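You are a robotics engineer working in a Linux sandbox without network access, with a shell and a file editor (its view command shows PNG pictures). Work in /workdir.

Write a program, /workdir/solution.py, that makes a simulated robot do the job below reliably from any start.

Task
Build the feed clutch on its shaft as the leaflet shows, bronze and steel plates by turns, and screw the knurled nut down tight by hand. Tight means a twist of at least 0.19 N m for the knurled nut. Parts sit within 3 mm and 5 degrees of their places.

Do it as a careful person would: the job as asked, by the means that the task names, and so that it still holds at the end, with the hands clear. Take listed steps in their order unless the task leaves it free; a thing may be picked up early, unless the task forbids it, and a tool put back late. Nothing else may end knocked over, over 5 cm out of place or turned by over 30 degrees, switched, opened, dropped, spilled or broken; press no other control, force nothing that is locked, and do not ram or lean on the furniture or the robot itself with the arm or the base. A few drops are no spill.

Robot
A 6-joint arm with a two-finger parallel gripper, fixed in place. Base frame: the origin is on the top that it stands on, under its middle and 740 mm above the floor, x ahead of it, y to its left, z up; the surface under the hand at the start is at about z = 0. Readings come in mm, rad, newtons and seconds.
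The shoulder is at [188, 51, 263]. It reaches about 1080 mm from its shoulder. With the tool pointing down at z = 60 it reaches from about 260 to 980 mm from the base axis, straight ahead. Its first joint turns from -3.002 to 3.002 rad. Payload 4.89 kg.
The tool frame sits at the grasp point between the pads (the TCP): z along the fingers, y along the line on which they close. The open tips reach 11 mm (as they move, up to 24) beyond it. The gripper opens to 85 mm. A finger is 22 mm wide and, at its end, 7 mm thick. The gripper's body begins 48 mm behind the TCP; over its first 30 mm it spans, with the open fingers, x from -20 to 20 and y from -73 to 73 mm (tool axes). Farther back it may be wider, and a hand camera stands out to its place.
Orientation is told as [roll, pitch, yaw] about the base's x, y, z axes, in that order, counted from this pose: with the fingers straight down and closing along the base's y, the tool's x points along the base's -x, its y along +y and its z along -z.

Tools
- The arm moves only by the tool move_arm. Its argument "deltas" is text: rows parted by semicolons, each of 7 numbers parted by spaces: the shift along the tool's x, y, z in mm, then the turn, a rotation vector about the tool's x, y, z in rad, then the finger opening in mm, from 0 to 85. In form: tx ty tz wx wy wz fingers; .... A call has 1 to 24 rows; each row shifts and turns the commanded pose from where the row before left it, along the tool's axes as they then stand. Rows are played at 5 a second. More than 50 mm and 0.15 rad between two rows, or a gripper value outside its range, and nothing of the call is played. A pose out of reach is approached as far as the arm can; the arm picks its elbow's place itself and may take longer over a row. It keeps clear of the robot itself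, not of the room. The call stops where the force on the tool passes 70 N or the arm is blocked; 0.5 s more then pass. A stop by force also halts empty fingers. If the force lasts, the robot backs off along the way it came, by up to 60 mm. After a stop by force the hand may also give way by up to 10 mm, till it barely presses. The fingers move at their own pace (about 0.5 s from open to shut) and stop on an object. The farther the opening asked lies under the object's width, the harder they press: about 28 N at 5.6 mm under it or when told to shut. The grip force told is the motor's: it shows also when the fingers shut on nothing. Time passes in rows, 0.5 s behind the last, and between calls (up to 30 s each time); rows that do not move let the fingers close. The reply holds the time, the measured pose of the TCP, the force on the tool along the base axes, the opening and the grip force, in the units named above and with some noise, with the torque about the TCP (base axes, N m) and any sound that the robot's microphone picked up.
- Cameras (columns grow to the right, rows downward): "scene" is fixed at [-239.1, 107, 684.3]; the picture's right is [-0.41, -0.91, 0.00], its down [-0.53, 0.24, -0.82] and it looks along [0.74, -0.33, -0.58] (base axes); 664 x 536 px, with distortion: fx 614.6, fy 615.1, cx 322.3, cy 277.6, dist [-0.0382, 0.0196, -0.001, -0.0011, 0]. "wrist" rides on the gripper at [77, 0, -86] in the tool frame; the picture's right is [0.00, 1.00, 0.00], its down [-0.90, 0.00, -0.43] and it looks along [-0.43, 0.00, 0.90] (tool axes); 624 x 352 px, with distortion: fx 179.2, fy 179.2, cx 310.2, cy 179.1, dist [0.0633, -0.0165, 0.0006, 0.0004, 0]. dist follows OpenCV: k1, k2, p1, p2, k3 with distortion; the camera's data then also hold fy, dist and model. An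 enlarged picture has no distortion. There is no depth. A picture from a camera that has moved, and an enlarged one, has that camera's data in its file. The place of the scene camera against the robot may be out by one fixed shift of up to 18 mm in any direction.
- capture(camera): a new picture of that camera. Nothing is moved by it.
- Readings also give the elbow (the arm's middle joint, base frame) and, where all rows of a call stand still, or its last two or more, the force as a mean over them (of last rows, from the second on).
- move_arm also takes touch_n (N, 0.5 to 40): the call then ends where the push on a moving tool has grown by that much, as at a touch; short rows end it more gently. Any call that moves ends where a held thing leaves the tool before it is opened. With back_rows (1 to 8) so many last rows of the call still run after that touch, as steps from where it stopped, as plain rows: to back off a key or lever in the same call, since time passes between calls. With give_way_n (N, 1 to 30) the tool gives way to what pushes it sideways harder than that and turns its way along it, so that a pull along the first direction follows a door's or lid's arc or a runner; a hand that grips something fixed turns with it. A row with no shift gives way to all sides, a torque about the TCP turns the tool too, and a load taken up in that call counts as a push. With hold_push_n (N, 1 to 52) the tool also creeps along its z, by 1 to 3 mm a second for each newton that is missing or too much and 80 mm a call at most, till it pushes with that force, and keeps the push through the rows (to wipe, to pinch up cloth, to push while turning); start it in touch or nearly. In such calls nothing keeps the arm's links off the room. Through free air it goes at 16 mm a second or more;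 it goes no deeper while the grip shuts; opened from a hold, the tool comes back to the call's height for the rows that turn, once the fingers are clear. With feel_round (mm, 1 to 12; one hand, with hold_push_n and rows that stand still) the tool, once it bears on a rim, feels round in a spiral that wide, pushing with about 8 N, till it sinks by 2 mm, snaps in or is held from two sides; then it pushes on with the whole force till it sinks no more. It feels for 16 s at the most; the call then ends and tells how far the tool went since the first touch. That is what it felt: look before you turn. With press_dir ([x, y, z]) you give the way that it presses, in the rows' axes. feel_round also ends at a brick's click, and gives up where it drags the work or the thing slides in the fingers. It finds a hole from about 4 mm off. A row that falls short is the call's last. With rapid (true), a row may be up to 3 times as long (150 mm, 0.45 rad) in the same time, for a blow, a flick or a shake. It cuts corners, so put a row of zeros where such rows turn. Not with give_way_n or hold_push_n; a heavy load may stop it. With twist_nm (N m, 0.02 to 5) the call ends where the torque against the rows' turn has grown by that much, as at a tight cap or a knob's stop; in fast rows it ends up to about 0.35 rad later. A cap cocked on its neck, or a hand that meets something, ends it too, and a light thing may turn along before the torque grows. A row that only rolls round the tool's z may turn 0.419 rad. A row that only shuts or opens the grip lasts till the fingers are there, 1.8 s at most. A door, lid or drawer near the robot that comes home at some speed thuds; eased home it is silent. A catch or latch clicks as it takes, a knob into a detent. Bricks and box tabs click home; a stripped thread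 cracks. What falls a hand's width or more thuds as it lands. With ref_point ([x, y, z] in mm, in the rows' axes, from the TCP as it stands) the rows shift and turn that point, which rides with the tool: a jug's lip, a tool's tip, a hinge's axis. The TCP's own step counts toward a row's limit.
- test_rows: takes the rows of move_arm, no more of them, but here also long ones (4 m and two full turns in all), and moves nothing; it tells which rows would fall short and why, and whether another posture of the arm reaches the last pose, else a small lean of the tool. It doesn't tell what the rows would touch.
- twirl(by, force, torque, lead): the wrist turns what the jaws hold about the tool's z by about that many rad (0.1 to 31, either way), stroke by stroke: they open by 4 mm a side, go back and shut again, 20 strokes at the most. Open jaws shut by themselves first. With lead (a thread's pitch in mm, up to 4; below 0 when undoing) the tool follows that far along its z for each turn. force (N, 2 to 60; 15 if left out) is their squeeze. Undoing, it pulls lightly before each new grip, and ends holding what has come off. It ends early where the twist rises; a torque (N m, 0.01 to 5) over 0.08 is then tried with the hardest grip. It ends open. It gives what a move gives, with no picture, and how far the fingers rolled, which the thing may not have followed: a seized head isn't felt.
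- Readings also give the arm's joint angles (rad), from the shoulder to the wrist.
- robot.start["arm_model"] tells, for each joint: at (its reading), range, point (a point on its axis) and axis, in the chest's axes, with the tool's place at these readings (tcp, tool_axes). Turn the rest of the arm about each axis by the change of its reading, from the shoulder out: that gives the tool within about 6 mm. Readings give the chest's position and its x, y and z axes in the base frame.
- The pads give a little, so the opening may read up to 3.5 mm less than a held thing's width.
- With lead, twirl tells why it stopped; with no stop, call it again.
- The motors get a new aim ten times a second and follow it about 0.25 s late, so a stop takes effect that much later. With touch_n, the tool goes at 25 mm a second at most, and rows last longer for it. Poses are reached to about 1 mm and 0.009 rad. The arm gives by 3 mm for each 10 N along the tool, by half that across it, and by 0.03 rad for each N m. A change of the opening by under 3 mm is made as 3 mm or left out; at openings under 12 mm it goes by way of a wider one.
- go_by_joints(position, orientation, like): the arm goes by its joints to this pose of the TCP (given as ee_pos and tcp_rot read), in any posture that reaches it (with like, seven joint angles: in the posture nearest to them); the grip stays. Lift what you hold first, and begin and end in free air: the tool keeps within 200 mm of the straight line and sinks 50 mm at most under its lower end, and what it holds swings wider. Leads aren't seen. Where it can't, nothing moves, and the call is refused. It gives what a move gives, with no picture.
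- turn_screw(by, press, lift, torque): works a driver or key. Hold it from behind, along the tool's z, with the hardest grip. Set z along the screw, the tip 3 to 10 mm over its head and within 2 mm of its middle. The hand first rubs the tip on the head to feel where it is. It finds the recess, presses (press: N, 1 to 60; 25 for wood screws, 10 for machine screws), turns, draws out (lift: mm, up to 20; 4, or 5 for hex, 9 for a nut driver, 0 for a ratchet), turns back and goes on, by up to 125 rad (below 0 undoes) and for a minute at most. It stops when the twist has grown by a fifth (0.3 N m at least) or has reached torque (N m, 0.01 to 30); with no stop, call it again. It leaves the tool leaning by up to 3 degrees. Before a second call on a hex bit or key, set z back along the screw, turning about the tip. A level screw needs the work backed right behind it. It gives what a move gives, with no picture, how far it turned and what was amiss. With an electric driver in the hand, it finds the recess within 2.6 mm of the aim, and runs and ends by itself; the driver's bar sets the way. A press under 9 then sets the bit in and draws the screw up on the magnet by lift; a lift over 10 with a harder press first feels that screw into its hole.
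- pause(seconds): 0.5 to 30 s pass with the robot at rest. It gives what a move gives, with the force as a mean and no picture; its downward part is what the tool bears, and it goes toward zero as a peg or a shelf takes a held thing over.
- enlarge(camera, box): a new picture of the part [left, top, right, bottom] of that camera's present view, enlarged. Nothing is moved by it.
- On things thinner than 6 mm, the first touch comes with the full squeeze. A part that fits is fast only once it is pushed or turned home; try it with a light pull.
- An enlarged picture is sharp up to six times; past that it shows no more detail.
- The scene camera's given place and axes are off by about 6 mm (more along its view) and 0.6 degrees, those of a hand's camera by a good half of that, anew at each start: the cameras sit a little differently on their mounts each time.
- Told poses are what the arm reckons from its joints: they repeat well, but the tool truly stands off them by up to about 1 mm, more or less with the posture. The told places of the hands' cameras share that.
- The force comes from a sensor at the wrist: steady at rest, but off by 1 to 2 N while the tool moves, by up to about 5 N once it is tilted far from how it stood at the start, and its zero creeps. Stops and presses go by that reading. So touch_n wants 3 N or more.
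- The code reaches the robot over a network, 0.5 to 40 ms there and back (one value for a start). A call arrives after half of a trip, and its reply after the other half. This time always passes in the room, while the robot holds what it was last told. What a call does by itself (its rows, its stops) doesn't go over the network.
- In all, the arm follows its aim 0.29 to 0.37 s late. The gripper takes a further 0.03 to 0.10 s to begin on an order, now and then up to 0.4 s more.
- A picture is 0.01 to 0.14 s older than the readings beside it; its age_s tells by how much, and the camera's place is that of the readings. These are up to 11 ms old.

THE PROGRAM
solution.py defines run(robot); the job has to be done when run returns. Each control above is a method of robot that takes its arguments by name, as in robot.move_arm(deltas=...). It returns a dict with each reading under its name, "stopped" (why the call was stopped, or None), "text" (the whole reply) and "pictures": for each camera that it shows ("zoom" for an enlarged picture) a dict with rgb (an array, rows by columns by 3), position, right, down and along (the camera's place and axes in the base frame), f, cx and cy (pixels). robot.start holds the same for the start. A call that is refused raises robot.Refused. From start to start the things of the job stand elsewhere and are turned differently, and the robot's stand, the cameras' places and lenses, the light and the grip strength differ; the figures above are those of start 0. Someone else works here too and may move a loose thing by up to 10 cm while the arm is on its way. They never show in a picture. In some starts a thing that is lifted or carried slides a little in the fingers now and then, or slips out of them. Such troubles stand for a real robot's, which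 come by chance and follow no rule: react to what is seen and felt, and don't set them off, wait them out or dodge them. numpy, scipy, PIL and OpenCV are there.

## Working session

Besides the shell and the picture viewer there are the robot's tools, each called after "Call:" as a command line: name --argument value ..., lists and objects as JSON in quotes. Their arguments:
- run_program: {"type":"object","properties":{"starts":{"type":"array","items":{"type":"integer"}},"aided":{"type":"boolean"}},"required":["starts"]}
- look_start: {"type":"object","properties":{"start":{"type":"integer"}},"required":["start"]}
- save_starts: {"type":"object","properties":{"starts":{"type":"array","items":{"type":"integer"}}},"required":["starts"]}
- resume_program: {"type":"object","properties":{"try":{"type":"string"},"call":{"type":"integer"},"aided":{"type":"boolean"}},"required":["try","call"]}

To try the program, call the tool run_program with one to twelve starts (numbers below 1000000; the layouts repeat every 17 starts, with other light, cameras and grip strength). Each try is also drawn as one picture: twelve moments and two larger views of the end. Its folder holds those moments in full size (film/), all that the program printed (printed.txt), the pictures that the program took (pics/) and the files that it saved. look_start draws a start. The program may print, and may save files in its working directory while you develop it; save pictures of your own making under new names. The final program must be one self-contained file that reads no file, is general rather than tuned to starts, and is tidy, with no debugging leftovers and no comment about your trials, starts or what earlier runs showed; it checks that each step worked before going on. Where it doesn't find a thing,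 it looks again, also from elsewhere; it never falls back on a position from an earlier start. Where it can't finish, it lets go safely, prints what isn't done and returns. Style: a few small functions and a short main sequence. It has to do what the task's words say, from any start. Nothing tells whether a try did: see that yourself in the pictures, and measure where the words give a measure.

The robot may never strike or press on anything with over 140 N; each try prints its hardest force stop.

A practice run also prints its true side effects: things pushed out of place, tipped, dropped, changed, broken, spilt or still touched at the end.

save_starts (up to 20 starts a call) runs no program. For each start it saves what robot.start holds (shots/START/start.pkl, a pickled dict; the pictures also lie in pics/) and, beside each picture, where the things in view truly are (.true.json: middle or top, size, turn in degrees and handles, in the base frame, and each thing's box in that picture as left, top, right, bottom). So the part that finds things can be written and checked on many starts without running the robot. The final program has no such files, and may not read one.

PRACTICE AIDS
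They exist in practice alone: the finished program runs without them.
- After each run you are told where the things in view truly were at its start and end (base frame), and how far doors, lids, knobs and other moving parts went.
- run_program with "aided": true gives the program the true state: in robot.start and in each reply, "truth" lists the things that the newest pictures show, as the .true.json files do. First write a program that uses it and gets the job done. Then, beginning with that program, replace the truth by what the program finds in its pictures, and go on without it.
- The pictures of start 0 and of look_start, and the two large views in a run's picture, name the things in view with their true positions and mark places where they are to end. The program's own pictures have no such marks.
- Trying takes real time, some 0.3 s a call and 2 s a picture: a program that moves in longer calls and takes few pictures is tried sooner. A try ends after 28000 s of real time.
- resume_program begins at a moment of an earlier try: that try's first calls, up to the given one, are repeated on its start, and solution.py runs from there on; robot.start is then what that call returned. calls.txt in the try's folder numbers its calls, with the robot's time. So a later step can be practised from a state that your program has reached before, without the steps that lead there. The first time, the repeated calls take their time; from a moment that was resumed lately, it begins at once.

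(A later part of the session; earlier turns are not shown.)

```bash
cd /workdir && wc -l src/*.py dev_head.py && cat dev_head.py && cat src/f_bench.py
```

```text
   92 src/a_geometry.py
  184 src/b_shapes.py
  155 src/c_vision.py
  274 src/d_arm.py
  103 src/e_plan.py
  149 src/f_bench.py
  141 src/g_survey.py
  152 src/h_handling.py
  273 src/i_mounting.py
   59 src/j_main.py
   80 dev_head.py
 1662 total


import pickle, time, traceback, base64, types
LOG = []
RESUME = None
np.set_printoptions(suppress=True, precision=2, linewidth=200)
KINDS = {k.name: k for k in ORDER}
def slim(v):
    return None if v is None else dict(rgb=cv2.imencode('.jpg', v.rgb.astype(np.uint8), [1, 97])[1], told=v.told, camera=v.camera, f=v.focal, c=v.centre, tool=v.tool, gap=v.gap)
def plain(x):
    if isinstance(x, Part): return (x.kind.name, x.frame.copy())
    if isinstance(x, Exception): return str(x)
    if isinstance(x, dict): return {getattr(k, 'name', k): plain(v) for k, v in x.items()}
    if isinstance(x, (list, tuple)): return [plain(v) for v in x]
    return x
def freeze(x):
    if isinstance(x, Part): return ('Part', x.kind.name, x.frame.copy())
    if isinstance(x, Block): return ('Block', x.frame, x.half, x.rounding, x.margin)
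    if isinstance(x, list): return [freeze(v) for v in x]
    return x
def thaw(x):
    if isinstance(x, tuple) and x and isinstance(x[0], str): return Part(KINDS[x[1]], x[2]) if x[0] == 'Part' else Block(*x[1:])
    if isinstance(x, list): return [thaw(v) for v in x]
    return x
STATE = {}
def snapshot():
    arm, bench = STATE['arm'], STATE['bench']
    a = {k: freeze(v) for k, v in vars(arm).items() if k not in ('robot', 'lens')}
    a['lens'] = dict(f=arm.lens['f'], cx=arm.lens['cx'], cy=arm.lens['cy'], shape=arm.lens['rgb'].shape)
    return dict(arm=a, bench={k: freeze(v) for k, v in vars(bench).items()}, calls=STATE['calls'])
def trace(tag, view, **data):
    if data.pop('state', False): LOG.append(('state', None, snapshot(), STATE['calls']))
    LOG.append((tag, slim(view), plain(data), STATE['calls']))
    if tag in ('wide', 'fit', 'cal'): return
    def show(v):
        if isinstance(v, Part): return '%s %s yaw %.1f tilt %.1f' % (v.kind.name, v.frame[:3, 3].round(1), yaw_of(v.frame) / DEG, tilt_of(v.frame) / DEG)
        if isinstance(v, np.ndarray) and v.shape == (4, 4): return '%s' % v[:3, 3].round(1)
        if isinstance(v, (float, np.floating)): return '%.2f' % v
        return str(v)
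    STATE['out'].write('%d %s %s\n' % (STATE['calls'], tag, ' '.join('%s=%s' % (k, show(v)) for k, v in data.items()))); STATE['out'].flush()
def trace_step(arm, bench):
    LOG.append(('state', None, snapshot(), STATE['calls']))
def instrument(robot):
    STATE.update(calls=0, out=open('trace.txt', 'w'))
    orig = Arm.picture
    def pic(self, *a):
        v = orig(self, *a); v.tool = self.tool.copy(); v.gap = self.gap; return v
    Arm.picture = pic
    for name in ('move_arm', 'enlarge', 'twirl', 'pause', 'test_rows', 'capture'):
        def wrap(f, name=name):
            def g(**k):
                r = f(**k); STATE['calls'] += 1; STATE['reply'] = r
                extra = [l for l in r['text'].split('\n') if not l.startswith(('t:', 'ee_pos', 'tcp_rot', 'joint', 'elbow', 'chest', 'finger_', 'contact_force', 'mean force', 'ft_torque'))]
                extra = [l for l in extra if l and 'changed by as much as was asked' not in l and 'hardest press of' not in l and 'stops so far' not in l]
                if name != 'enlarge' and extra:
                    STATE['out'].write('%d   ! %s t=%.0f F=%s gap=%s %s\n' % (STATE['calls'], name, r['t'], r['contact_force'], r['finger_gap'], ' | '.join(extra)))
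                return r
            return g
        setattr(robot, name, wrap(getattr(robot, name)))
def trace_begin(robot, arm, bench):
    STATE.update(arm=arm, bench=bench)
    if RESUME:
        for k, v in RESUME['arm'].items():
            if k != 'lens': setattr(arm, k, thaw(v))
        for k, v in RESUME['bench'].items(): setattr(bench, k, thaw(v))
        STATE['calls'] = RESUME['calls']
    return arm, bench
real_run = run
def experiment(robot): real_run(robot)
def run(robot):
    instrument(robot)
    if RESUME:
        lens = dict(RESUME['arm']['lens']); lens['rgb'] = np.zeros(lens['shape'], np.uint8)
        robot.start['pictures'] = dict(wrist=lens)
    try:
        experiment(robot)
    except BaseException:
        traceback.print_exc()
    STATE['out'].write('cpu %.0f\n' % time.process_time()); STATE['out'].flush()
    pickle.dump(LOG, open('log.pkl', 'wb'))


class Bench:
    """What is known of the things on the bench."""

    PEDESTAL = 24.0

    def __init__(self):
        self.stand, self.grey = None, None
        self.boards, self.leaflet, self.pegs = [], [], []
        self.loose, self.stack = [], []
        self.fallen = None       # a kind of part that may lie any way up
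        self.doubts = []         # places where a part was looked for in vain
        self.unchecked = False   # the next part may be on the shaft already
        self.tight = False

    def missing(self):
        """The parts that are neither on the shaft nor known to lie anywhere."""
        return Counter(ORDER[len(self.stack):]) - Counter(part.kind for part in self.loose)

    def due(self):
        return ORDER[len(self.stack)]

    def next_part(self):
        """Of the loose parts of the kind that is due, the one that lies flattest and nearest."""
        parts = [part for part in self.loose if part.kind is self.due()]
        return min(parts, key=lambda part: apart(part.middle, self.stand[:3, 3]) + 900 * tilt_of(part.frame), default=None)

    def seat(self, count=None):
        """Where the next part belongs, or the one that follows so many."""
        return raised(self.stand, SHAFT_SEAT + sum(part.kind.rise for part in self.stack[:count]))

    def floors(self):
        plates = [Block(raised(board, 7), (134, 124, 7), 6) for board in self.boards]
        return plates + ([] if self.stand is None else [Block(raised(self.stand, 6), (54, 36, 6), 6)])

    def fixtures(self):
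        return [*ROBOT_FOOT, *self.leaflet, *self.pegs]

    def shaft(self):
        if self.stand is None:
            return []
        bolts = [post(self.stand @ pose((x, y, 0)), 7, 19) for x, y in product((-48, 48), (-30, 30))]
        return [post(self.stand, 22, 27), post(self.stand, 8, SHAFT_TOP), *bolts]

    def built(self):
        """The parts on the shaft. The hub's flange lies within the drum, so only its splines count."""
        return [post(part.frame, 15, HUB.height) if part.kind is SPLINED_HUB else part.block(0) for part in self.stack]

    def obstacles(self, but=None, floors=True):
        parts = [part.block() for part in self.loose if part is not but] + self.built()
        return self.fixtures() + self.shaft() + parts + ([TABLE, *self.floors()] if floors else [])

    def under_fingers(self, kind):
        """What the fingertips may only just clear. The lugs of bronze plates are held outside the drum."""
        return [TABLE, *self.floors(), *([] if kind is BRONZE_PLATE else self.built())]

    def hiding(self, place, but=None):
        """Tests for points in the things that stand near a place."""
        near = [part.hides for part in self.loose + self.stack if part is not but and apart(part.middle, place) < 110]
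        return near + [lambda points: STAND.contains(carry(inv(self.stand), points))]

    def add(self, part):
        """Notes a loose part, and the peg that it sits on."""
        self.loose.append(part)
        known = any(apart(peg.frame[:3, 3], part.middle) < 15 for peg in self.pegs)
        if abs(part.frame[2, 3] - self.PEDESTAL) < 1 and not known:
            self.pegs.append(post(at_height(part.frame, 0), part.kind.shape.radius - 3, 30))

    def supports(self, kind, place, doubt):
        """The heights on which a part may rest at a place that is known to within `doubt`."""
        gaps = [(floor.distance(place, level=True), 2 * floor.half[2]) for floor in self.floors()]
        heights = [top for gap, top in gaps if gap < doubt] + [0.0] * all(gap > -doubt for gap, _ in gaps)
        return heights + [self.PEDESTAL] * (kind.shape.height < 6 and BOARD.height in heights)

    def rested(self, kind, frame, eye, highest=False):
        """The pose shifted along the line of sight till the part rests on the nearest or the highest support."""
        if kind.reversible and tilt_of(frame) > np.pi / 2:
            frame = frame @ pose(kind.shape.height * UP, (np.pi, 0, 0))
        if tilt_of(frame) < 8 * DEG:
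            frame, lowest = upright(frame), frame[:3, 3]
        else:
            frame = frame @ spin(0 if kind.folds else np.arctan2(frame[2, 1], frame[2, 0]))
            lowest, highest = min(carry(frame, kind.shape.rims), key=lambda point: point[2]), False
        drops = np.array(self.supports(kind, lowest, 4)) - lowest[2]
        sight = frame[:3, 3] - eye
        return pose(sight / sight[2] * (max(drops) if highest else min(drops, key=abs))) @ frame

    def tilts(self, kind, place):
        """The tilts in degrees at which a part may have come to rest about a place."""
        shape, fallen = kind.shape, kind is self.fallen
        props = [abs(floor.distance(place, level=True)) for floor in self.floors()]
        if fallen:
            props += [block.distance(place, level=True) for block in self.pegs + self.fixtures() + self.shaft()]
            props += [part.block().distance(place, level=True) for part in self.loose if apart(part.middle, place) > 12]
        propped = min(props) < shape.radius + 12
        if shape.height < 6:
            return [15, 40] * bool(fallen and propped)
        return [22, 45] * bool(propped) + ([90] if kind.reversible else [90, 110, 180]) * fallen

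    def postures(self, kind, place):
        """Poses in which a part may lie about a place: the flat ones and the others."""
        shape = kind.shape
        turns = np.arange(0, 2 * np.pi / kind.folds, 12 * DEG)[:8] if kind.folds else [0]
        heights = self.supports(kind, place, 20)
        flat, leaning = [pose((*place[:2], z), (0, 0, turn)) for z in heights for turn in turns], []
        for tilt, way, turn in product(self.tilts(kind, place), range(0, 360, 30), turns[:3:2]):
            frame = pose(place, heading(way * DEG) * tilt * DEG) @ pose(-UP * shape.height / 2, (0, 0, turn))
            leaning.append(raised(frame, min(heights) - carry(frame, shape.rims)[:, 2].min()))
        return flat, leaning

    def looks_right(self, kind, frame, view):
        """Whether the part has its kind's colour, allowing for shadow and for glare that washes it out."""
        shade = view.shade_of(kind.shape, frame) - self.grey
        gains = (1, 1.6) if shade[0] > 0.55 else (1,)
        return max(kind.suits(shade * (1, gain, gain), shadow=0.3) for gain in gains) > 0.25

    def locate(self, kind, place, *views):
        """Fits a part of this kind to the views near a place: (score, part)."""
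        flat, leaning = self.postures(kind, place)
        score, frame = fit_part(kind, flat, views, 20, (9, 9, 9, 1e-4, 1e-4, 0.3))
        if leaning:
            other, tilted = fit_part(kind, leaning, views, 20, (9, 9, 3 * len(views), 0.2, 0.2, 0.3), keep=5)
            likely = any(abs(tilt_of(tilted) / DEG - tilt) < 20 for tilt in self.tilts(kind, place))
            if other > score + 0.04 and tilt_of(tilted) > 8 * DEG and likely:
                score, frame = other, tilted
        score *= self.looks_right(kind, frame, views[0])
        return score, Part(kind, self.rested(kind, frame, views[0].camera[:3, 3], highest=len(views) == 1))

    def forget(self, kind):
        """Gives up where the parts of a kind were thought to be."""
        self.loose = [part for part in self.loose if part.kind is not kind]
        self.fallen = kind

    def out_of_sight(self, points, eye):
        """Which points on the bench lie in or behind fixed things, or far from the job."""
        rays = points[..., None, :] + np.linspace(0, 0.7, 30)[:, None] * (eye - points)[..., None, :]
        blocks = (*ROBOT_FOOT, *self.leaflet, post(self.stand, 22 if self.stack else 0, self.seat()[2, 3] + 30))
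        hidden = np.min([block.distance(rays).min(-1) for block in blocks], 0) < 10
        near_job = np.min([floor.distance(points, level=True) for floor in self.floors()], 0) < 230
        return hidden | ~near_job


def leaflet_blocks(edge):
    """The two leaves of the standing leaflet and the wall behind it, from the frame of its lower front edge."""
    front = edge @ pose(turn=(60 * DEG, 0, 0)) @ pose((0, 158, -4))
    back = edge @ pose((0, 220, 0), (104 * DEG, 0, 0)) @ pose((0, 140, 0))
    wall = Block(edge @ pose((0, 345, 500)), (700, 100, 500))
    return [Block(front, (211, 158, 4), margin=2), Block(back, (211, 140, 4), margin=10), wall]
```

```bash
cd /workdir && cat src/g_survey.py src/h_handling.py
```

```text
# ------------------------------------------------------------ looking about

def visit(arm, bench, place, yaw):
    """Brings the open hand, pointing down, as near to the place as there is room for."""
    shifts = sorted(product(range(-300, 301, 30), range(-300, 301, 30), (0, 70)), key=norm)
    for near in np.array_split(shifts, range(20, len(shifts), 100)):
        tools = np.stack([looking_down(place + shift, yaw) for shift in near])
        free = (clearance(tools, hand_balls(85), bench.obstacles()) > 25) & (posture(tools)[0] > 8)
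        if free.any():
            arm.opening = 85.0
            return arm.travel(tools[free.argmax()], bench.obstacles())
    raise Setback("a place to look from is out of reach")


def find_stand(arm, bench):
    """Finds the blue plate with the shaft, going round the robot if the first pictures do not show it."""
    views = [View(picture) for picture in arm.robot.start["pictures"].values()]
    for bearing in (0, -50, 50, -100, 100, -150, 150):
        for guess in stand_guesses(views)[:2]:
            place = guess[:3, 3]
            if not 250 < apart(place, AXIS) < 900:
                continue
            visit(arm, bench, place + 400 * UP, bearing_of(place))
            view = arm.close_up(place + 50 * UP, 130)
            turned = [guess @ spin(turn) for turn in np.arange(0, np.pi, 8 * DEG)]
            score, frame = search(STAND, turned, [view], 50, (20, 20, 3, 0.01, 0.01, 0.2))
            if score > 0.3:
                return upright(frame)
        visit(arm, bench, AXIS + 520 * heading(bearing * DEG) + 420 * UP, bearing * DEG)
        views = arm.panorama()
    raise Setback("the shaft is nowhere to be seen")


def calibrate(views, stand):
    """Fits the camera's seat on the hand and the stand's pose together: (mount error, stand)."""
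    def unpack(values):
        return pose(values[:3], values[3:6]), pose((*values[6:8], 0), (0, 0, values[8]))

    def misses(values):
        error, frame = unpack(values)
        parts = [np.arctan(v.misfit(m, frame, v.told @ error)) * np.sqrt(m[3]) for v, m in zip(views, matches)]
        return np.concatenate([*parts, values[:3] / 3, values[3:6] / 0.007])

    frames = [search(STAND, [stand], [view], 14, (9, 9, 9, 0.02, 0.02, 0.1))[1] for view in views]
    values = np.r_[np.zeros(6), stand[:2, 3], yaw_of(stand)]
    for reach in (1.0, 1.0, 0.7):
        matches = [view.match(STAND, frame, reach) for view, frame in zip(views, frames)]
        values = least_squares(misses, values, x_scale=[1, 1, 1, 0.01, 0.01, 0.01, 1, 1, 0.01]).x
        error, stand = unpack(values)
        frames = [stand] * len(views)
        for view in views:
            view.camera = view.told @ error
    return error, stand


def find_furniture(bench, views):
    """Finds the two parts boards and the leaflet."""
    centre = bench.stand[:3, 3]
    plan = Plan(centre, 640, 4, BOARD.height)
    boards = plan.oblongs(plan.blend(views, woody), 280, 260, 0.4)[:2]
    bench.boards = [refine(BOARD, board, views, (6, 6, 0.1, 0.001, 0.001, 0.05), (6, 4, 2))[1] for _, board in boards]
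    plan = Plan(centre, 520, 4, 0)
    paper = plan.blend(views, lambda colours: np.clip(colours[..., 0] / 0.5, 0, 1))
    sheets = plan.oblongs(paper, 420, 60, 0.45, within=340, open_back=True)
    trace('furniture', None, boards=[(round(float(a), 2), b[:2, 3]) for a, b in boards], sheets=[(round(float(a), 2), b[:2, 3], round(yaw_of(b) / DEG)) for a, b in sheets])
    if len(boards) < 2 or not sheets:
        raise Setback("the parts boards or the leaflet are not to be seen")
    bench.leaflet = leaflet_blocks(sheets[0][1] @ pose((0, -30, 0)))


def study_stand(arm, bench):
    """Looks at the stand from all sides and two heights, and learns the bench and the camera from that."""
    stand = find_stand(arm, bench)
    place, rolls = stand[:3, 3] * (1, 1, 0), np.array([-135, -45, 45, 135]) * DEG
    close, wide = [], []
    for yaw, aside in zip(bearing_of(place) + rolls, (-80, -80, 80, 80)):
        visit(arm, bench, place + 340 * UP + aside * heading(bearing_of(place) + np.pi / 2), yaw)
        close.append(arm.close_up(place + 50 * UP, 100))
        wide += arm.panorama()
    arm.mount_error, bench.stand = calibrate(close, stand)
    for view in wide:
        view.camera = view.told @ arm.mount_error
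        trace('wide', view)
    bench.grey = np.percentile([bench_grey(shades(view.rgb[::4, ::4])) for view in wide], 35, axis=0)
    find_furniture(bench, wide)
    place = bench.stand[:3, 3]
    for yaw in bearing_of(place) + rolls[::-1]:
        visit(arm, bench, place + 170 * UP, yaw)
        close += [arm.close_up(place + 12 * UP, 75), arm.close_up(place + 110 * UP, 30)]
    arm.mount_error, bench.stand = calibrate(close, bench.stand)
    for view in close:
        trace('cal', view, stand=bench.stand)


def lookouts(bench):
    """Places and headings from which the bench is searched, first along the row of boards, then beside it."""
    first, second = (board[:3, 3] for board in bench.boards)
    row = unit((second - first) * (1, 1, 0))
    row *= np.sign(row @ (first + second - 2 * AXIS)) or 1
    for aside, turn in ((0, 0), (130, 0.6), (-130, -0.6)):
        for along in (-450, -150, 150, 450)[::-1 if aside > 0 else 1]:
            place = (first + second) / 2 + along * row + aside * np.cross(UP, row)
            yield np.r_[place[:2], 330], np.arctan2(row[1], row[0]) + turn


def identify(arm, bench):
    """Adds the parts that show from where the tool is to those known on the bench."""
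    seen = []
    for view in arm.panorama():
        plan = Plan(view.camera[:3, 3], 400, 2.5, 22)
        hidden = bench.out_of_sight(plan.points[::3, ::3], view.camera[:3, 3]).repeat(3, 0).repeat(3, 1)
        seen += sightings(view, plan, set(bench.missing()), hidden[:len(plan.points), :len(plan.points)])
    seen.sort(key=lambda sighting: -sighting[0])
    while seen:
        place = seen[0][2]
        here = {kind: at for _, kind, at in seen[::-1] if apart(at, place) < 25}
        seen = [sighting for sighting in seen if apart(sighting[2], place) >= 25]
        known = any(apart(part.middle, place) < part.kind.shape.radius + 14 for part in bench.loose)
        if known or any(apart(doubt, place) < 30 for doubt in bench.doubts) or here.keys().isdisjoint(bench.missing()):
            continue
        view = arm.close_up(place, 55, bench.hiding(place))
        fits = [bench.locate(kind, at, view) for kind, at in here.items()]
        trace('fit', view, here=here, fits=fits)
        score, part = max(fits, key=lambda fit: fit[0])
        if score > 0.3:
            bench.add(part)


def survey(arm, bench):
    """Looks for the parts whose places are not known."""
    for place, yaw in lookouts(bench):
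        visit(arm, bench, place, yaw)
        identify(arm, bench)
        if not bench.missing():
            break
    trace('survey', None, missing=[k.name for k in bench.missing().elements()])
    if bench.next_part() is None:
        bench.doubts, bench.loose, bench.unchecked = [], [], True
        raise Setback(f"the {bench.due().name} is nowhere to be seen")


# ------------------------------------------------------ taking and putting down

SPARE_OPENING = 12.0
HOVER = 45.0


def backed(tools, distance):
    return tools @ pose((0, 0, -distance))


def grasp_pose(kind, way, lean, grip):
    """The tool's pose in the part's frame. A positive lean brings the camera over the part."""
    height, beyond = grip
    turned = pose(height * UP, (0, 0, way * DEG)) @ pose(turn=(0, lean * DEG, 0))
    return backed(turned @ TOOL_DOWN, tip_reach(kind.width) - beyond)


def lies_low(tools):
    """Whether the hand leans so far that the wrist would come down among things that it has not seen."""
    return -tools[:, 2, 2] < np.cos(50 * DEG)


def roll_cost(arm, tools):
    rolls = roll_of(tools)
    return np.abs(rolls - roll_of(arm.aim[None])) + np.abs(rolls) + 9 * (np.abs(rolls) > 2.6)


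def plan_grasp(arm, bench, part):
    """The tool's pose for the grasp that has room and leans least."""
    kind, best = part.kind, (-np.inf, None)
    things, floors = bench.obstacles(but=part, floors=False), bench.under_fingers(kind)
    wide, shut = hand_balls(kind.width + SPARE_OPENING), hand_balls(kind.width)
    for lean in sorted(range(-32, 181, 8), key=abs):
        awkward = 0.08 * abs(lean) + 3 * (abs(lean) > kind.lean)
        if 6 - awkward < best[0]:
            break
        ranks = np.repeat(range(len(kind.grips)), len(kind.ways))
        tools = part.frame @ np.stack([grasp_pose(kind, way, lean, grip) for grip in kind.grips for way in kind.ways])
        room = np.min([clearance(backed(tools, back), wide, things) for back in (0, 20, HOVER)], 0)
        above = np.minimum(clearance(tools, wide, floors), clearance(tools, shut, floors))
        merit = np.minimum(room, 6) - awkward - ranks - 0.2 * roll_cost(arm, tools)
        merit[(room < 0) | (above < 0.3) | lies_low(tools)] = -np.inf
        best = max(best, (merit.max(), tools[merit.argmax()]), key=lambda choice: choice[0])
    if best[1] is None:
        raise Setback(f"there is no room to take hold of the {kind.name}")
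    return best[1]


def look_at(arm, bench, part):
    shape = part.kind.shape
    return arm.close_up(part.middle, shape.radius + shape.height / 3 + 16, bench.hiding(part.middle, but=part))


def approach(arm, bench, part):
    """Brings the hand over a loose part and measures its pose from two places on the way."""
    kind, yaw = part.kind, yaw_of(plan_grasp(arm, bench, part) @ TOOL_DOWN)
    aside = min((70 * heading(yaw + turn * DEG) for turn in (90, -90)),
                key=lambda shift: abs(apart(part.middle + shift, AXIS) - 580))
    visit(arm, bench, part.middle + aside + 150 * UP, yaw)
    far = look_at(arm, bench, part)
    score, seen = bench.locate(kind, part.middle, far)
    trace('far', far, score=score, part=seen)
    if score < 0.3:
        raise Setback(f"the {kind.name} is no longer where it was seen")
    part.frame = seen.frame
    arm.travel(backed(plan_grasp(arm, bench, part), HOVER), bench.obstacles())
    near = look_at(arm, bench, part)
    score, seen = bench.locate(kind, part.middle, near, far)
    trace('near', near, score=score, part=seen)
    if score < 0.28:
        raise Setback(f"the {kind.name} has moved")
    part.frame = seen.frame


def take(arm, bench, part):
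    """Closes the fingers on a part whose pose is known."""
    kind, goal = part.kind, plan_grasp(arm, bench, part)
    arm.opening = kind.width + SPARE_OPENING
    arm.travel(backed(goal, HOVER - 15), bench.obstacles(but=part))
    if not arm.line(goal, touch_n=6) and norm((arm.tool - goal)[:3, 3]) > 2.5:
        arm.line(backed(goal, HOVER))
        raise Setback(f"the fingers met something on the way to the {kind.name}")
    if kind.shape.height < 6 and clearance(goal[None], hand_balls(kind.width), [TABLE, *bench.floors()])[0] < 1.5:
        arm.line(raised(goal, -7), step=1, touch_n=4)
        arm.line(raised(arm.tool, tip_reach(kind.width) - tip_reach(arm.opening)))
    arm.grip(0)
    trace('gripped', None, gap=arm.gap, off=(arm.tool - goal)[:3, 3], lean=np.arccos(-(inv(goal) @ part.frame)[2, 2].clip(-1, 1)) / DEG)
    if not -6 < arm.gap - kind.width < 3:
        arm.grip(kind.width + SPARE_OPENING)
        arm.line(backed(goal, HOVER))
        raise Setback(f"the fingers did not close on the {kind.name}")
    arm.held = Part(kind, inv(arm.tool) @ part.frame)


def pick_up(arm, bench, part):
    bench.doubts.append(part.middle)
    approach(arm, bench, part)
    take(arm, bench, part)
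    bench.doubts.pop()
    bench.loose.remove(part)
    arm.line(raised(arm.aim, 25), touch_n=15)
    if arm.stopped:
        raise Setback(f"the {part.kind.name} did not come up")


def is_awkward(held):
    """Whether the part sits too much aslant in the fingers to go on the shaft."""
    return np.arccos(-held.frame[2, 2].clip(-1, 1)) > (held.kind.lean + 7) * DEG


def free_places(bench, radius):
    """Clear places on the boards, those at an easy distance from the robot first."""
    grid = [(x, y, BOARD.height) for x, y in product(range(-105, 106, 15), range(-90, 91, 15))]
    places = np.vstack([carry(board, grid) for board in bench.boards])
    room = np.min([block.distance(places + 10 * UP) for block in bench.obstacles(floors=False)], 0) - radius
    merit = np.minimum(room, 50) - 0.1 * np.abs(apart(places, AXIS) - 580)
    return [places[i] for i in np.argsort(-merit) if room[i] > 12]


def plan_put_down(arm, bench):
    """The tool's pose that stands the held part on a clear place, upright if the hand has room for that."""
    held = arm.held
    things, floors = bench.obstacles(floors=False), [TABLE, *bench.floors()]
    level = inv(held.frame)
    towards_plumb = unit(np.cross(level[:3, 2], -UP))
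    for tilt, place in product(range(0, 91, 15), free_places(bench, held.kind.shape.radius)[:60:3]):
        frame = pose(turn=tilt * DEG * towards_plumb) @ pose(-UP * held.kind.shape.height / 2)
        frame = raised(frame, -carry(frame, held.kind.shape.rims)[:, 2].min())
        tools = np.stack([pose(place, yaw * DEG * UP) @ frame @ level for yaw in range(0, 360, 15)])
        wide = hand_balls(arm.gap + SPARE_OPENING)
        room = np.min([clearance(t, wide, things) for t in (tools, backed(tools, HOVER), raised(tools, 20))], 0)
        merit = np.minimum(room, 15) - roll_cost(arm, tools)
        merit[(room < 4) | (clearance(tools, hand_balls(arm.gap), floors) < -3) | lies_low(tools)] = -np.inf
        if merit.max() > -np.inf:
            return tools[merit.argmax()]
    raise Setback(f"there is no room to put the {held.kind.name} down")


def put_down(arm, bench):
    """Stands the held part on a board, so that it can be taken afresh."""
    goal = plan_put_down(arm, bench)
    arm.travel(raised(goal, 20), bench.obstacles())
    arm.line(raised(goal, -15), step=2, touch_n=4)
    part = arm.carried()
    trace('put', None, part=part, stop=arm.stopped[:40])
    arm.let_go(SPARE_OPENING)
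    if tilt_of(part.frame) < 55 * DEG:
        part.frame = at_height(upright(part.frame), BOARD.height)
    bench.loose.append(part)
    arm.line(backed(arm.aim, HOVER))
```

```bash
cd /workdir && cat src/a_geometry.py src/b_shapes.py src/c_vision.py
```

```text
"""Builds the feed clutch on its shaft and screws the knurled nut down tight.

Every part is found with the wrist camera by fitting its edges, measured again
in the fingers, threaded on the shaft under a force limit and checked on its
seat. Lengths are in mm, angles in rad, poses are 4x4 matrices in the base frame.
"""
from collections import Counter
from dataclasses import dataclass
from itertools import product

import cv2
import numpy as np
from numpy.linalg import inv, norm
from scipy.optimize import least_squares
from scipy.spatial.transform import Rotation

cv2.setNumThreads(1)

DEG = np.pi / 180
UP = np.array([0.0, 0.0, 1.0])


class Setback(Exception):
    """A step did not work and may be tried again."""


# ------------------------------------------------------------------ geometry

def pose(place=(0, 0, 0), turn=(0, 0, 0)):
    matrix = np.eye(4)
    matrix[:3, :3] = cv2.Rodrigues(np.array(turn, float))[0]
    matrix[:3, 3] = place
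    return matrix


def spin(angle):
    return pose(turn=(0, 0, angle))


def raised(frame, height):
    return pose((0, 0, height)) @ frame


def carry(frame, points):
    return np.asarray(points) @ frame[:3, :3].T + frame[:3, 3]


def turn_of(frame):
    return Rotation.from_matrix(frame[:3, :3]).as_rotvec()


def tilt_of(frame):
    return np.arccos(np.clip(frame[2, 2], -1, 1))


def yaw_of(frame):
    return np.arctan2(frame[1, 0] - frame[0, 1], frame[0, 0] + frame[1, 1])


def upright(frame):
    return pose(frame[:3, 3], (0, 0, yaw_of(frame)))


def nudged(frame, change):
    """The frame shifted, and turned about its own origin, in the outer axes."""
    return pose(frame[:3, 3] + change[:3], change[3:]) @ pose(-frame[:3, 3]) @ frame


def offset(frame, origin):
    """The shift and the turn by which the origin has to be nudged to become the frame."""
    return np.r_[frame[:3, 3] - origin[:3, 3], turn_of(frame @ inv(origin))]


def at_height(frames, z):
    frames = frames.copy()
    frames[..., 2, 3] = z
    return frames


def unit(vectors):
    return vectors / np.maximum(norm(vectors, axis=-1, keepdims=True), 1e-9)


def apart(a, b):
    """The level distance between two points."""
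    return norm((a - b)[..., :2], axis=-1)


def heading(angle):
    return np.array([np.cos(angle), np.sin(angle), 0.0])


# -------------------------------------------------------------------- shapes

def arc(radius, start, end):
    angles = np.linspace(start, end, int(abs(end - start) / (6 * DEG)) + 2)
    return radius * np.stack([np.cos(angles), np.sin(angles)], 1)


def circle(radius):
    return arc(radius, 0, 2 * np.pi)[:-1]


def rotated(outline, angle):
    return outline @ spin(angle)[:2, :2].T


def toothed(radius, tip, width, count):
    half, pitch = np.arcsin(width / 2 / radius), 2 * np.pi / count
    piece = np.vstack([[(tip, -width / 2), (tip, width / 2)], arc(radius, half, pitch - half)])
    return np.vstack([rotated(piece, i * pitch) for i in range(count)])


def flatted(radius, across):
    half = np.arccos(across / 2 / radius)
    return np.vstack([arc(radius, half, np.pi - half), arc(radius, np.pi + half, 2 * np.pi - half)])


def sector(inner, outer, start, end):
    return np.vstack([arc(outer, start, end), arc(inner, end, start)])


def oblong(length, width, corner):
    middles = [(1, 1), (-1, 1), (-1, -1), (1, -1)] * np.array([length / 2 - corner, width / 2 - corner])
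    return np.vstack([m + arc(corner, i * np.pi / 2, (i + 1) * np.pi / 2)[::3] for i, m in enumerate(middles)])


class Shape:
    """A solid made of upright prisms, each given as (foot, top, outline[, hole]).

    Rounded or bevelled ends are left off, by the same height at the foot and at the top. Without
    `creases` only edges that hide something show; a `dark` one shows only against its background.
    """

    CELL = 0.5

    def __init__(self, *prisms, creases=True, dark=False):
        self.creases, self.dark = creases, dark
        self.height = max(prism[1] for prism in prisms) + min(prism[0] for prism in prisms)
        self.radius = max(norm(prism[2], axis=1).max() for prism in prisms)
        self.corner = np.array([-self.radius, -self.radius, 0.0]) - 2 * self.CELL
        side = int(2 * self.radius / self.CELL) + 5
        self.solid = np.zeros((side, side, int(self.height / self.CELL) + 5), bool)
        self.walls = []
        for foot, top, outline, *hole in prisms:
            face = np.zeros((side, side), np.uint8)
            loops = [((loop - self.corner[:2]) / self.CELL)[:, ::-1] for loop in (outline, *hole)]
            cv2.fillPoly(face, [np.int32(loop * 16) for loop in loops], 1, shift=4)
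            core = cv2.erode(face, np.ones((3, 3))) > 0
            self.solid[core, int(foot / self.CELL) + 3:int(top / self.CELL) + 2] = True
            self.walls += [(foot, top, *self._spread(loop)) for loop in (outline, *(h[::-1] for h in hole))]
        self.rims = np.vstack([np.c_[xy, np.full(len(xy), z)] for *heights, xy, _ in self.walls for z in heights])
        cells = np.argwhere(self.solid)
        self.body = self.corner + self.CELL * cells[::len(cells) // 300]
        self.ends = [(self._wall_ends(xy, normal, top + 1), self._wall_ends(xy, normal, foot - 1))
                     for foot, top, xy, normal in self.walls]

    @staticmethod
    def _spread(loop):
        """Evenly spaced points round a loop, and the outward normal at each."""
        closed = np.vstack([loop, loop[:1]])
        sides = np.diff(closed, axis=0)
        run = np.r_[0, np.cumsum(norm(sides, axis=1))]
        count = int(np.clip(run[-1] / 1.3, 30, 140))
        at = (np.arange(count) + 0.5) * run[-1] / count
        points = np.stack([np.interp(at, run, closed[:, i]) for i in (0, 1)], 1)
        return points, unit(sides[np.searchsorted(run, at) - 1]) @ [[0, -1], [1, 0]]

    def _wall_ends(self, xy, normal, z):
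        """Where a wall does not simply go on as the wall of the prism at height z."""
        within, beyond = (self.contains(np.c_[xy + d * normal, np.full(len(xy), z)]) for d in (-1.3, 0.6))
        return ~within | beyond

    def contains(self, points):
        cells = np.clip((points - self.corner) / self.CELL + 0.5, 0, np.array(self.solid.shape) - 1).astype(int)
        return self.solid[cells[..., 0], cells[..., 1], cells[..., 2]]

    def edges(self, eye):
        """Points on the edges that face an eye in the shape's frame, and their directions."""
        points, along = [], []
        for (foot, top, xy, normal), ends in zip(self.walls, self.ends):
            facing = ((eye[:2] - xy) * normal).sum(1) > 0
            tangent = np.c_[-normal[:, 1], normal[:, 0], np.zeros(len(xy))]
            for z, open_face, real in zip((top, foot), (eye[2] > top, eye[2] < foot), ends):
                shown = real & ((facing | open_face) if self.creases else (facing != open_face))
                points.append(np.c_[xy[shown], np.full(shown.sum(), z)])
                along.append(tangent[shown])
            flanks = np.where(facing[:, None], xy, np.roll(xy, 1, 0))[facing != np.roll(facing, 1)]
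            for flank, z in product(flanks, np.arange(foot + 2, top - 1, 2.0)):
                points.append([[*flank, z]])
                along.append([UP])
        return np.vstack(points), np.vstack(along)


SHAFT_SEAT, THREAD_TOP, SHAFT_TOP = 34.0, 130.5, 134.0
DOUBLE_D = flatted(8.3, 13.7)
RING = Shape((0.6, 3.4, circle(16.92), circle(8.25)), creases=False)
DRUM_WALL = [(10, 43.5, sector(26.7, 30.9, 20.2 * DEG, 69.8 * DEG)), (43.5, 47, sector(28.1, 30.9, 25 * DEG, 65 * DEG))]
DRUM = Shape((0, 10, circle(28), circle(8.3)),
             *[(foot, top, rotated(wall, i * np.pi / 2)) for i in range(4) for foot, top, wall in DRUM_WALL], dark=True)
HUB = Shape((0, 4, circle(25)), (4, 37.5, toothed(12, 15, 5, 6), DOUBLE_D), (37.5, 42, circle(12), DOUBLE_D))
BRONZE = Shape((0.35, 3.15, toothed(25.8, 30.5, 15.2, 4), circle(16)))
STEEL = Shape((0.35, 2.45, circle(25), toothed(12.5, 15.7, 6.3, 6)))
PRESSURE = Shape((0, 10.1, circle(24.6), circle(12.5)), (10.1, 13, circle(22), circle(8.3)))
SPRING = Shape((2.2, 20.8, circle(15.8), circle(9.4)), creases=False)
COLLAR = Shape((0.65, 4.35, circle(16.92), circle(6.2)), creases=False)
NUT = Shape((1.1, 12.9, circle(18.05), circle(6.3)), creases=False)
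STAND = Shape((0, 12, oblong(120, 84, 6)), (12, 26, circle(22)), (26, 29, circle(10)), (29, 32, circle(12)),
              *[(12, 13.5, circle(7.2) + xy) for xy in product((-48, 48), (-30, 30))],
              (32, 112, flatted(8, 13)), (112, THREAD_TOP, circle(5.6)), (THREAD_TOP, SHAFT_TOP, circle(4.9)))
BOARD = Shape((0, 14, oblong(280, 260, 6)))


def shades(rgb):
    """Lightness, red over green and green over blue, all as logarithms."""
    red, green, blue = np.moveaxis(np.log(rgb + 8), -1, 0)
    return np.stack([(red + green + blue) / 3, red - green, green - blue], -1)


def likeness(colours, tint, spread):
    return np.exp(-(((colours[..., 1:] - tint) / spread) ** 2).sum(-1)).astype(np.float32)


@dataclass(eq=False)
class Kind:
    """What is known of one kind of part beforehand."""
    name: str
    shape: Shape
    rise: float                      # how much higher the next part sits
    width: float                     # between the fingers
    grips: tuple                     # (height of the grip on the part, length of finger beyond it), best first
    lean: float = 1.0                # degrees that the hand may lean while it sets the part on the shaft
    ways: list = range(0, 360, 15)   # directions in which the fingers may close on it
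    folds: int = 0                   # it looks the same so many times in a turn; 0 if round
    reversible: bool = True          # it may go on either way up
    tint: tuple = (0.03, 0.03)       # red over green and green over blue, against the grey bench
    light: tuple = (-0.3, 9)         # range of its lightness, likewise
    plain: float = 0.4               # how plainly it shows on what it lies on, at the least

    def suits(self, colours, shadow=0.0):
        """How well these shades agree with the kind's own, from 0 to 1."""
        lit = (colours[..., 0] > self.light[0] - shadow) & (colours[..., 0] < self.light[1])
        return lit * likeness(colours, self.tint, 0.14 + 0.2 * self.tint[1] ** 2)


ON_DRUM_WALLS = [wall + aside for wall in range(45, 360, 90) for aside in (0, -13, 13)]
THRUST_RING = Kind("thrust ring", RING, 4, 34, ((2, 4), (2, 1.4)), 40, tint=(0.23, 0.73), light=(-0.7, 9))
CLUTCH_DRUM = Kind("clutch drum", DRUM, 10, 61, ((36, 10), (40, 7)), 40, ON_DRUM_WALLS, 4, False,
                   light=(-9, -0.35))
SPLINED_HUB = Kind("splined hub", HUB, 4, 30, ((31, 6),), 40, range(0, 360, 30), 2, False, plain=0.22)
BRONZE_PLATE = Kind("bronze plate", BRONZE, 3.5, 61, ((1.75, 3.75), (1.75, 1.2)), 25, range(0, 360, 90), 4,
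                    tint=(0.44, 0.67), light=(-0.7, 9))
STEEL_PLATE = Kind("steel plate", STEEL, 2.8, 50, ((1.4, 2.0), (1.4, 0.9)), folds=6, plain=0.3)
PRESSURE_PLATE = Kind("pressure plate", PRESSURE, 13, 49, ((7, 3),), reversible=False, light=(-9, -0.2), plain=0.45)
CLUTCH_SPRING = Kind("clutch spring", SPRING, 23, 31, ((13, 8), (16, 6), (19, 4)), 40,
                     tint=(0.23, 1.12), light=(-1.2, 9), plain=0.25)
SPRING_COLLAR = Kind("spring collar", COLLAR, 5, 34, ((2.5, 2.5), (2.5, 1.8)), plain=0.45)
KNURLED_NUT = Kind("knurled nut", NUT, 14, 35, ((7, 4.5), (10, 3.5), (11.5, 2)), light=(-9, -0.2))
ORDER = [THRUST_RING, CLUTCH_DRUM, SPLINED_HUB, *[BRONZE_PLATE, STEEL_PLATE] * 4, BRONZE_PLATE,
         PRESSURE_PLATE, CLUTCH_SPRING, SPRING_COLLAR, KNURLED_NUT]


@dataclass(eq=False)
class Part:
    kind: Kind
    frame: np.ndarray

    @property
    def middle(self):
        return carry(self.frame, UP * self.kind.shape.height / 2)

    def block(self, margin=3.0):
        return post(self.frame, self.kind.shape.radius, self.kind.shape.height, margin)

    def hides(self, points):
        return self.kind.shape.contains(carry(inv(self.frame), points))
# -------------------------------------------------------------------- vision

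CAMERA = pose((77, 0, -86), (0, -25.5 * DEG, 0)) @ spin(np.pi / 2)
SIGHT_STEPS = np.r_[0.9:8:0.9, 8:60:2.0, 60:130:5.0]


class View:
    """An undistorted picture. `blockers` tell which points lie in things that may hide others."""

    def __init__(self, picture, mount_error=np.eye(4), blockers=()):
        axes = np.stack([picture["right"], picture["down"], picture["along"]], 1)
        self.told = pose(picture["position"], Rotation.from_matrix(axes).as_rotvec())
        self.camera = self.told @ mount_error
        self.focal, self.centre = picture["f"], np.array([picture["cx"], picture["cy"]])
        self.rgb = np.float32(picture["rgb"])
        self.size = np.array(self.rgb.shape[1::-1])
        self.blockers = list(blockers)
        smooth = np.log(cv2.GaussianBlur(self.rgb, (0, 0), 1.1) + 16)
        self.slopes = [cv2.Sobel(smooth, -1, *order, scale=1 / 8) for order in ((1, 0), (0, 1))]
        self.faint = max(0.02, 4 * np.median(norm(self.slopes[0], axis=2)))
        for slope in self.slopes:
            slope[:4] = slope[-4:] = slope[:, :4] = slope[:, -4:] = 0
        self.directional = None

    def project(self, points, camera=None):
        local = carry(inv(self.camera if camera is None else camera), points)
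        return self.centre + self.focal * local[..., :2] / np.maximum(local[..., 2:], 10)

    def pixels_per_mm(self, point):
        return self.focal / max(carry(inv(self.camera), point)[2], 50)

    @staticmethod
    def sample(image, pixels):
        return cv2.remap(image, np.float32(pixels), None, cv2.INTER_LINEAR)

    def shows(self, points, *blockers):
        """Which of the points have nothing in front of them."""
        rays = points[:, None] + SIGHT_STEPS[:, None] * unit(self.camera[:3, 3] - points)[:, None]
        return ~np.any([blocker(rays).any(1) for blocker in (*self.blockers, *blockers)], 0)

    def shade_of(self, shape, frame):
        """The middling shade of the picture where the shape shows."""
        points = carry(frame, shape.body)
        shown = self.shows(points)
        return np.median(shades(self.sample(self.rgb, self.project(points[shown | ~shown.any()])[None])[0]), 0)

    def outline(self, shape, frame):
        """The shape's visible edge points, their pixels and their normals in the picture."""
        eye = carry(inv(frame), self.camera[:3, 3])
        points, along = shape.edges(eye)
        pixels = self.project(carry(frame, points))
        step = self.project(carry(frame, points + along)) - pixels
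        keep = self.shows(carry(frame, points), lambda rays: shape.contains(carry(inv(frame), rays)))
        if shape.dark:
            keep &= ~shape.contains(points[:, None] - SIGHT_STEPS[:, None] * unit(eye - points)[:, None]).any(1)
        keep &= norm(step, axis=1) > 0.25 * self.pixels_per_mm(frame[:3, 3])
        return points[keep], pixels[keep], unit(step[keep]) @ [[0, -1], [1, 0]]

    def contrast(self, slope_x, slope_y, normal_x, normal_y):
        across = norm(slope_x * normal_x + slope_y * normal_y, axis=-1)
        return np.maximum(across - norm(slope_x * normal_y - slope_y * normal_x, axis=-1), 0)

    def match(self, shape, frame, reach):
        """For each edge point the nearest clear edge within `reach` mm: point, pixel, normal, weight."""
        points, pixels, normals = self.outline(shape, frame)
        if len(points) < 10:
            return points, pixels, normals, np.zeros(len(points))
        span = max(2.0, reach * self.pixels_per_mm(frame[:3, 3]))
        offsets = np.linspace(-span, span, 2 * int(2 * span) + 1)
        line = pixels[:, None] + offsets[:, None] * normals[:, None]
        power = self.contrast(*(self.sample(s, line) for s in self.slopes), *normals.T[:, :, None, None])
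        before, middle, after = power[:, :-2], power[:, 1:-1], power[:, 2:]
        weight = (middle > before) * (middle >= after) * middle ** 2 / (middle ** 2 + self.faint ** 2)
        best = np.arange(len(points)), (weight * np.sqrt(middle) * np.exp(-(offsets[1:-1] / span) ** 2)).argmax(1)
        vertex = (after - before)[best] / np.maximum(2 * (2 * middle - before - after)[best], 1e-9)
        shift = offsets[1:-1][best[1]] + np.clip(vertex, -1, 1) * (offsets[1] - offsets[0])
        return points, pixels + shift[:, None] * normals, normals, weight[best]

    def slide(self, shape, frame, reach):
        """Shifts the shape across the picture to where its edges fit best: (score, frame)."""
        if self.directional is None:
            powers = [self.contrast(*self.slopes, *np.float32(heading(i * np.pi / 8)[:2])) for i in range(8)]
            powers = [cv2.dilate(p ** 2 / (p ** 2 + np.float32(self.faint) ** 2), np.ones((3, 3))) for p in powers]
            self.directional = np.stack([cv2.GaussianBlur(p, (0, 0), 1.6) for p in powers])
        _, pixels, normals = self.outline(shape, frame)
        if len(pixels) < 20:
            return 0.0, frame
        every = len(pixels) // 130 + 1
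        bins = np.int32(np.round(np.arctan2(normals[::every, 1], normals[::every, 0]) * 8 / np.pi)) % 8
        scale = self.pixels_per_mm(frame[:3, 3])
        steps = np.arange(-int(reach * scale / 3), int(reach * scale / 3) + 1) * 3
        columns, rows = (np.clip(np.int32(np.round(pixels[::every, i]))[:, None] + steps, 0, self.size[i] - 1)
                         for i in (0, 1))
        scores = self.directional[bins[:, None, None], rows[:, :, None], columns[:, None, :]].mean(0)
        row, column = np.unravel_index(scores.argmax(), scores.shape)
        target = self.project(frame[:3, 3]) + (steps[column], steps[row])
        ray = self.camera[:3, :3] @ np.r_[(target - self.centre) / self.focal, 1]
        moved = frame.copy()
        moved[:3, 3] = self.camera[:3, 3] + ray * (frame[2, 3] - self.camera[2, 3]) / ray[2]
        return scores.max(), moved

    def misfit(self, matches, frame, camera=None):
        """Distances in pixels between the projected edge points and the edges matched to them."""
        points, pixels, normals, _ = matches
        return ((self.project(carry(frame, points), camera) - pixels) * normals).sum(1)


def share_that_fits(fits, normals):
    """The share of edge points that fit, counted down where these all run the same way."""
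    return 2 * np.sqrt(abs(np.linalg.det(normals.T * fits @ normals))) / max(len(fits), 20)


def refine(shape, frame, views, slack, reaches=(2.0, 1.2, 0.7, 0.5)):
    """Fits the shape's pose to the edges in the views: (score in the view that fits worst, frame).

    `slack` holds how far each of the three shifts and turns is expected to be off.
    """
    start, change, slack = frame, np.zeros(6), np.asarray(slack, float)
    probes = np.diag([0.01] * 3 + [0.0005] * 3)
    for reach in reaches:
        matches = [view.match(shape, frame, reach) for view in views]
        weight = np.concatenate([m[3] for m in matches])
        if len(weight) < 20:
            return 0.0, start
        scales = [view.pixels_per_mm(frame[:3, 3]) for view in views]

        def misses(trial):
            return np.concatenate([v.misfit(m, nudged(start, trial)) / s for v, m, s in zip(views, matches, scales)])

        miss = misses(change)
        slope = np.stack([(misses(change + probe) - miss) / probe.sum() for probe in probes], 1)
        step = np.zeros(6)
        for _ in range(6):
            trust = weight / (1 + ((miss + slope @ step) / (0.35 * reach)) ** 2) ** 2 / reach ** 2
            step = -np.linalg.solve(slope.T * trust @ slope + np.diag(slack ** -2),
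                                    slope.T * trust @ miss + change / slack ** 2)
        change = change + step
        frame = nudged(start, change)
    fits = np.split(weight * np.exp(-((miss + slope @ step) / 0.5) ** 2), np.cumsum([len(m[3]) for m in matches]))
    return min(share_that_fits(fit, m[2]) for fit, m in zip(fits, matches)), frame


def search(shape, guesses, views, reach, slack, keep=4):
    """The best fit that can be reached from any of the guessed poses."""
    slid = sorted((views[0].slide(shape, guess, reach) for guess in guesses), key=lambda fit: -fit[0])
    return max((refine(shape, frame, views, slack) for _, frame in slid[:keep]), key=lambda fit: fit[0])


def fit_part(kind, guesses, views, reach, slack, keep=4):
    """Fits a part to the views from guessed poses, trying all its turns: (score, frame)."""
    score, frame = search(kind.shape, guesses, views, reach, slack, keep)
    if kind.folds and score > 0.2:
        turns = np.arange(0, 2 * np.pi / kind.folds, 10 * DEG)
        score, frame = search(kind.shape, [frame @ spin(turn) for turn in turns], views, 3, slack, keep=3)
    return score, frame
```

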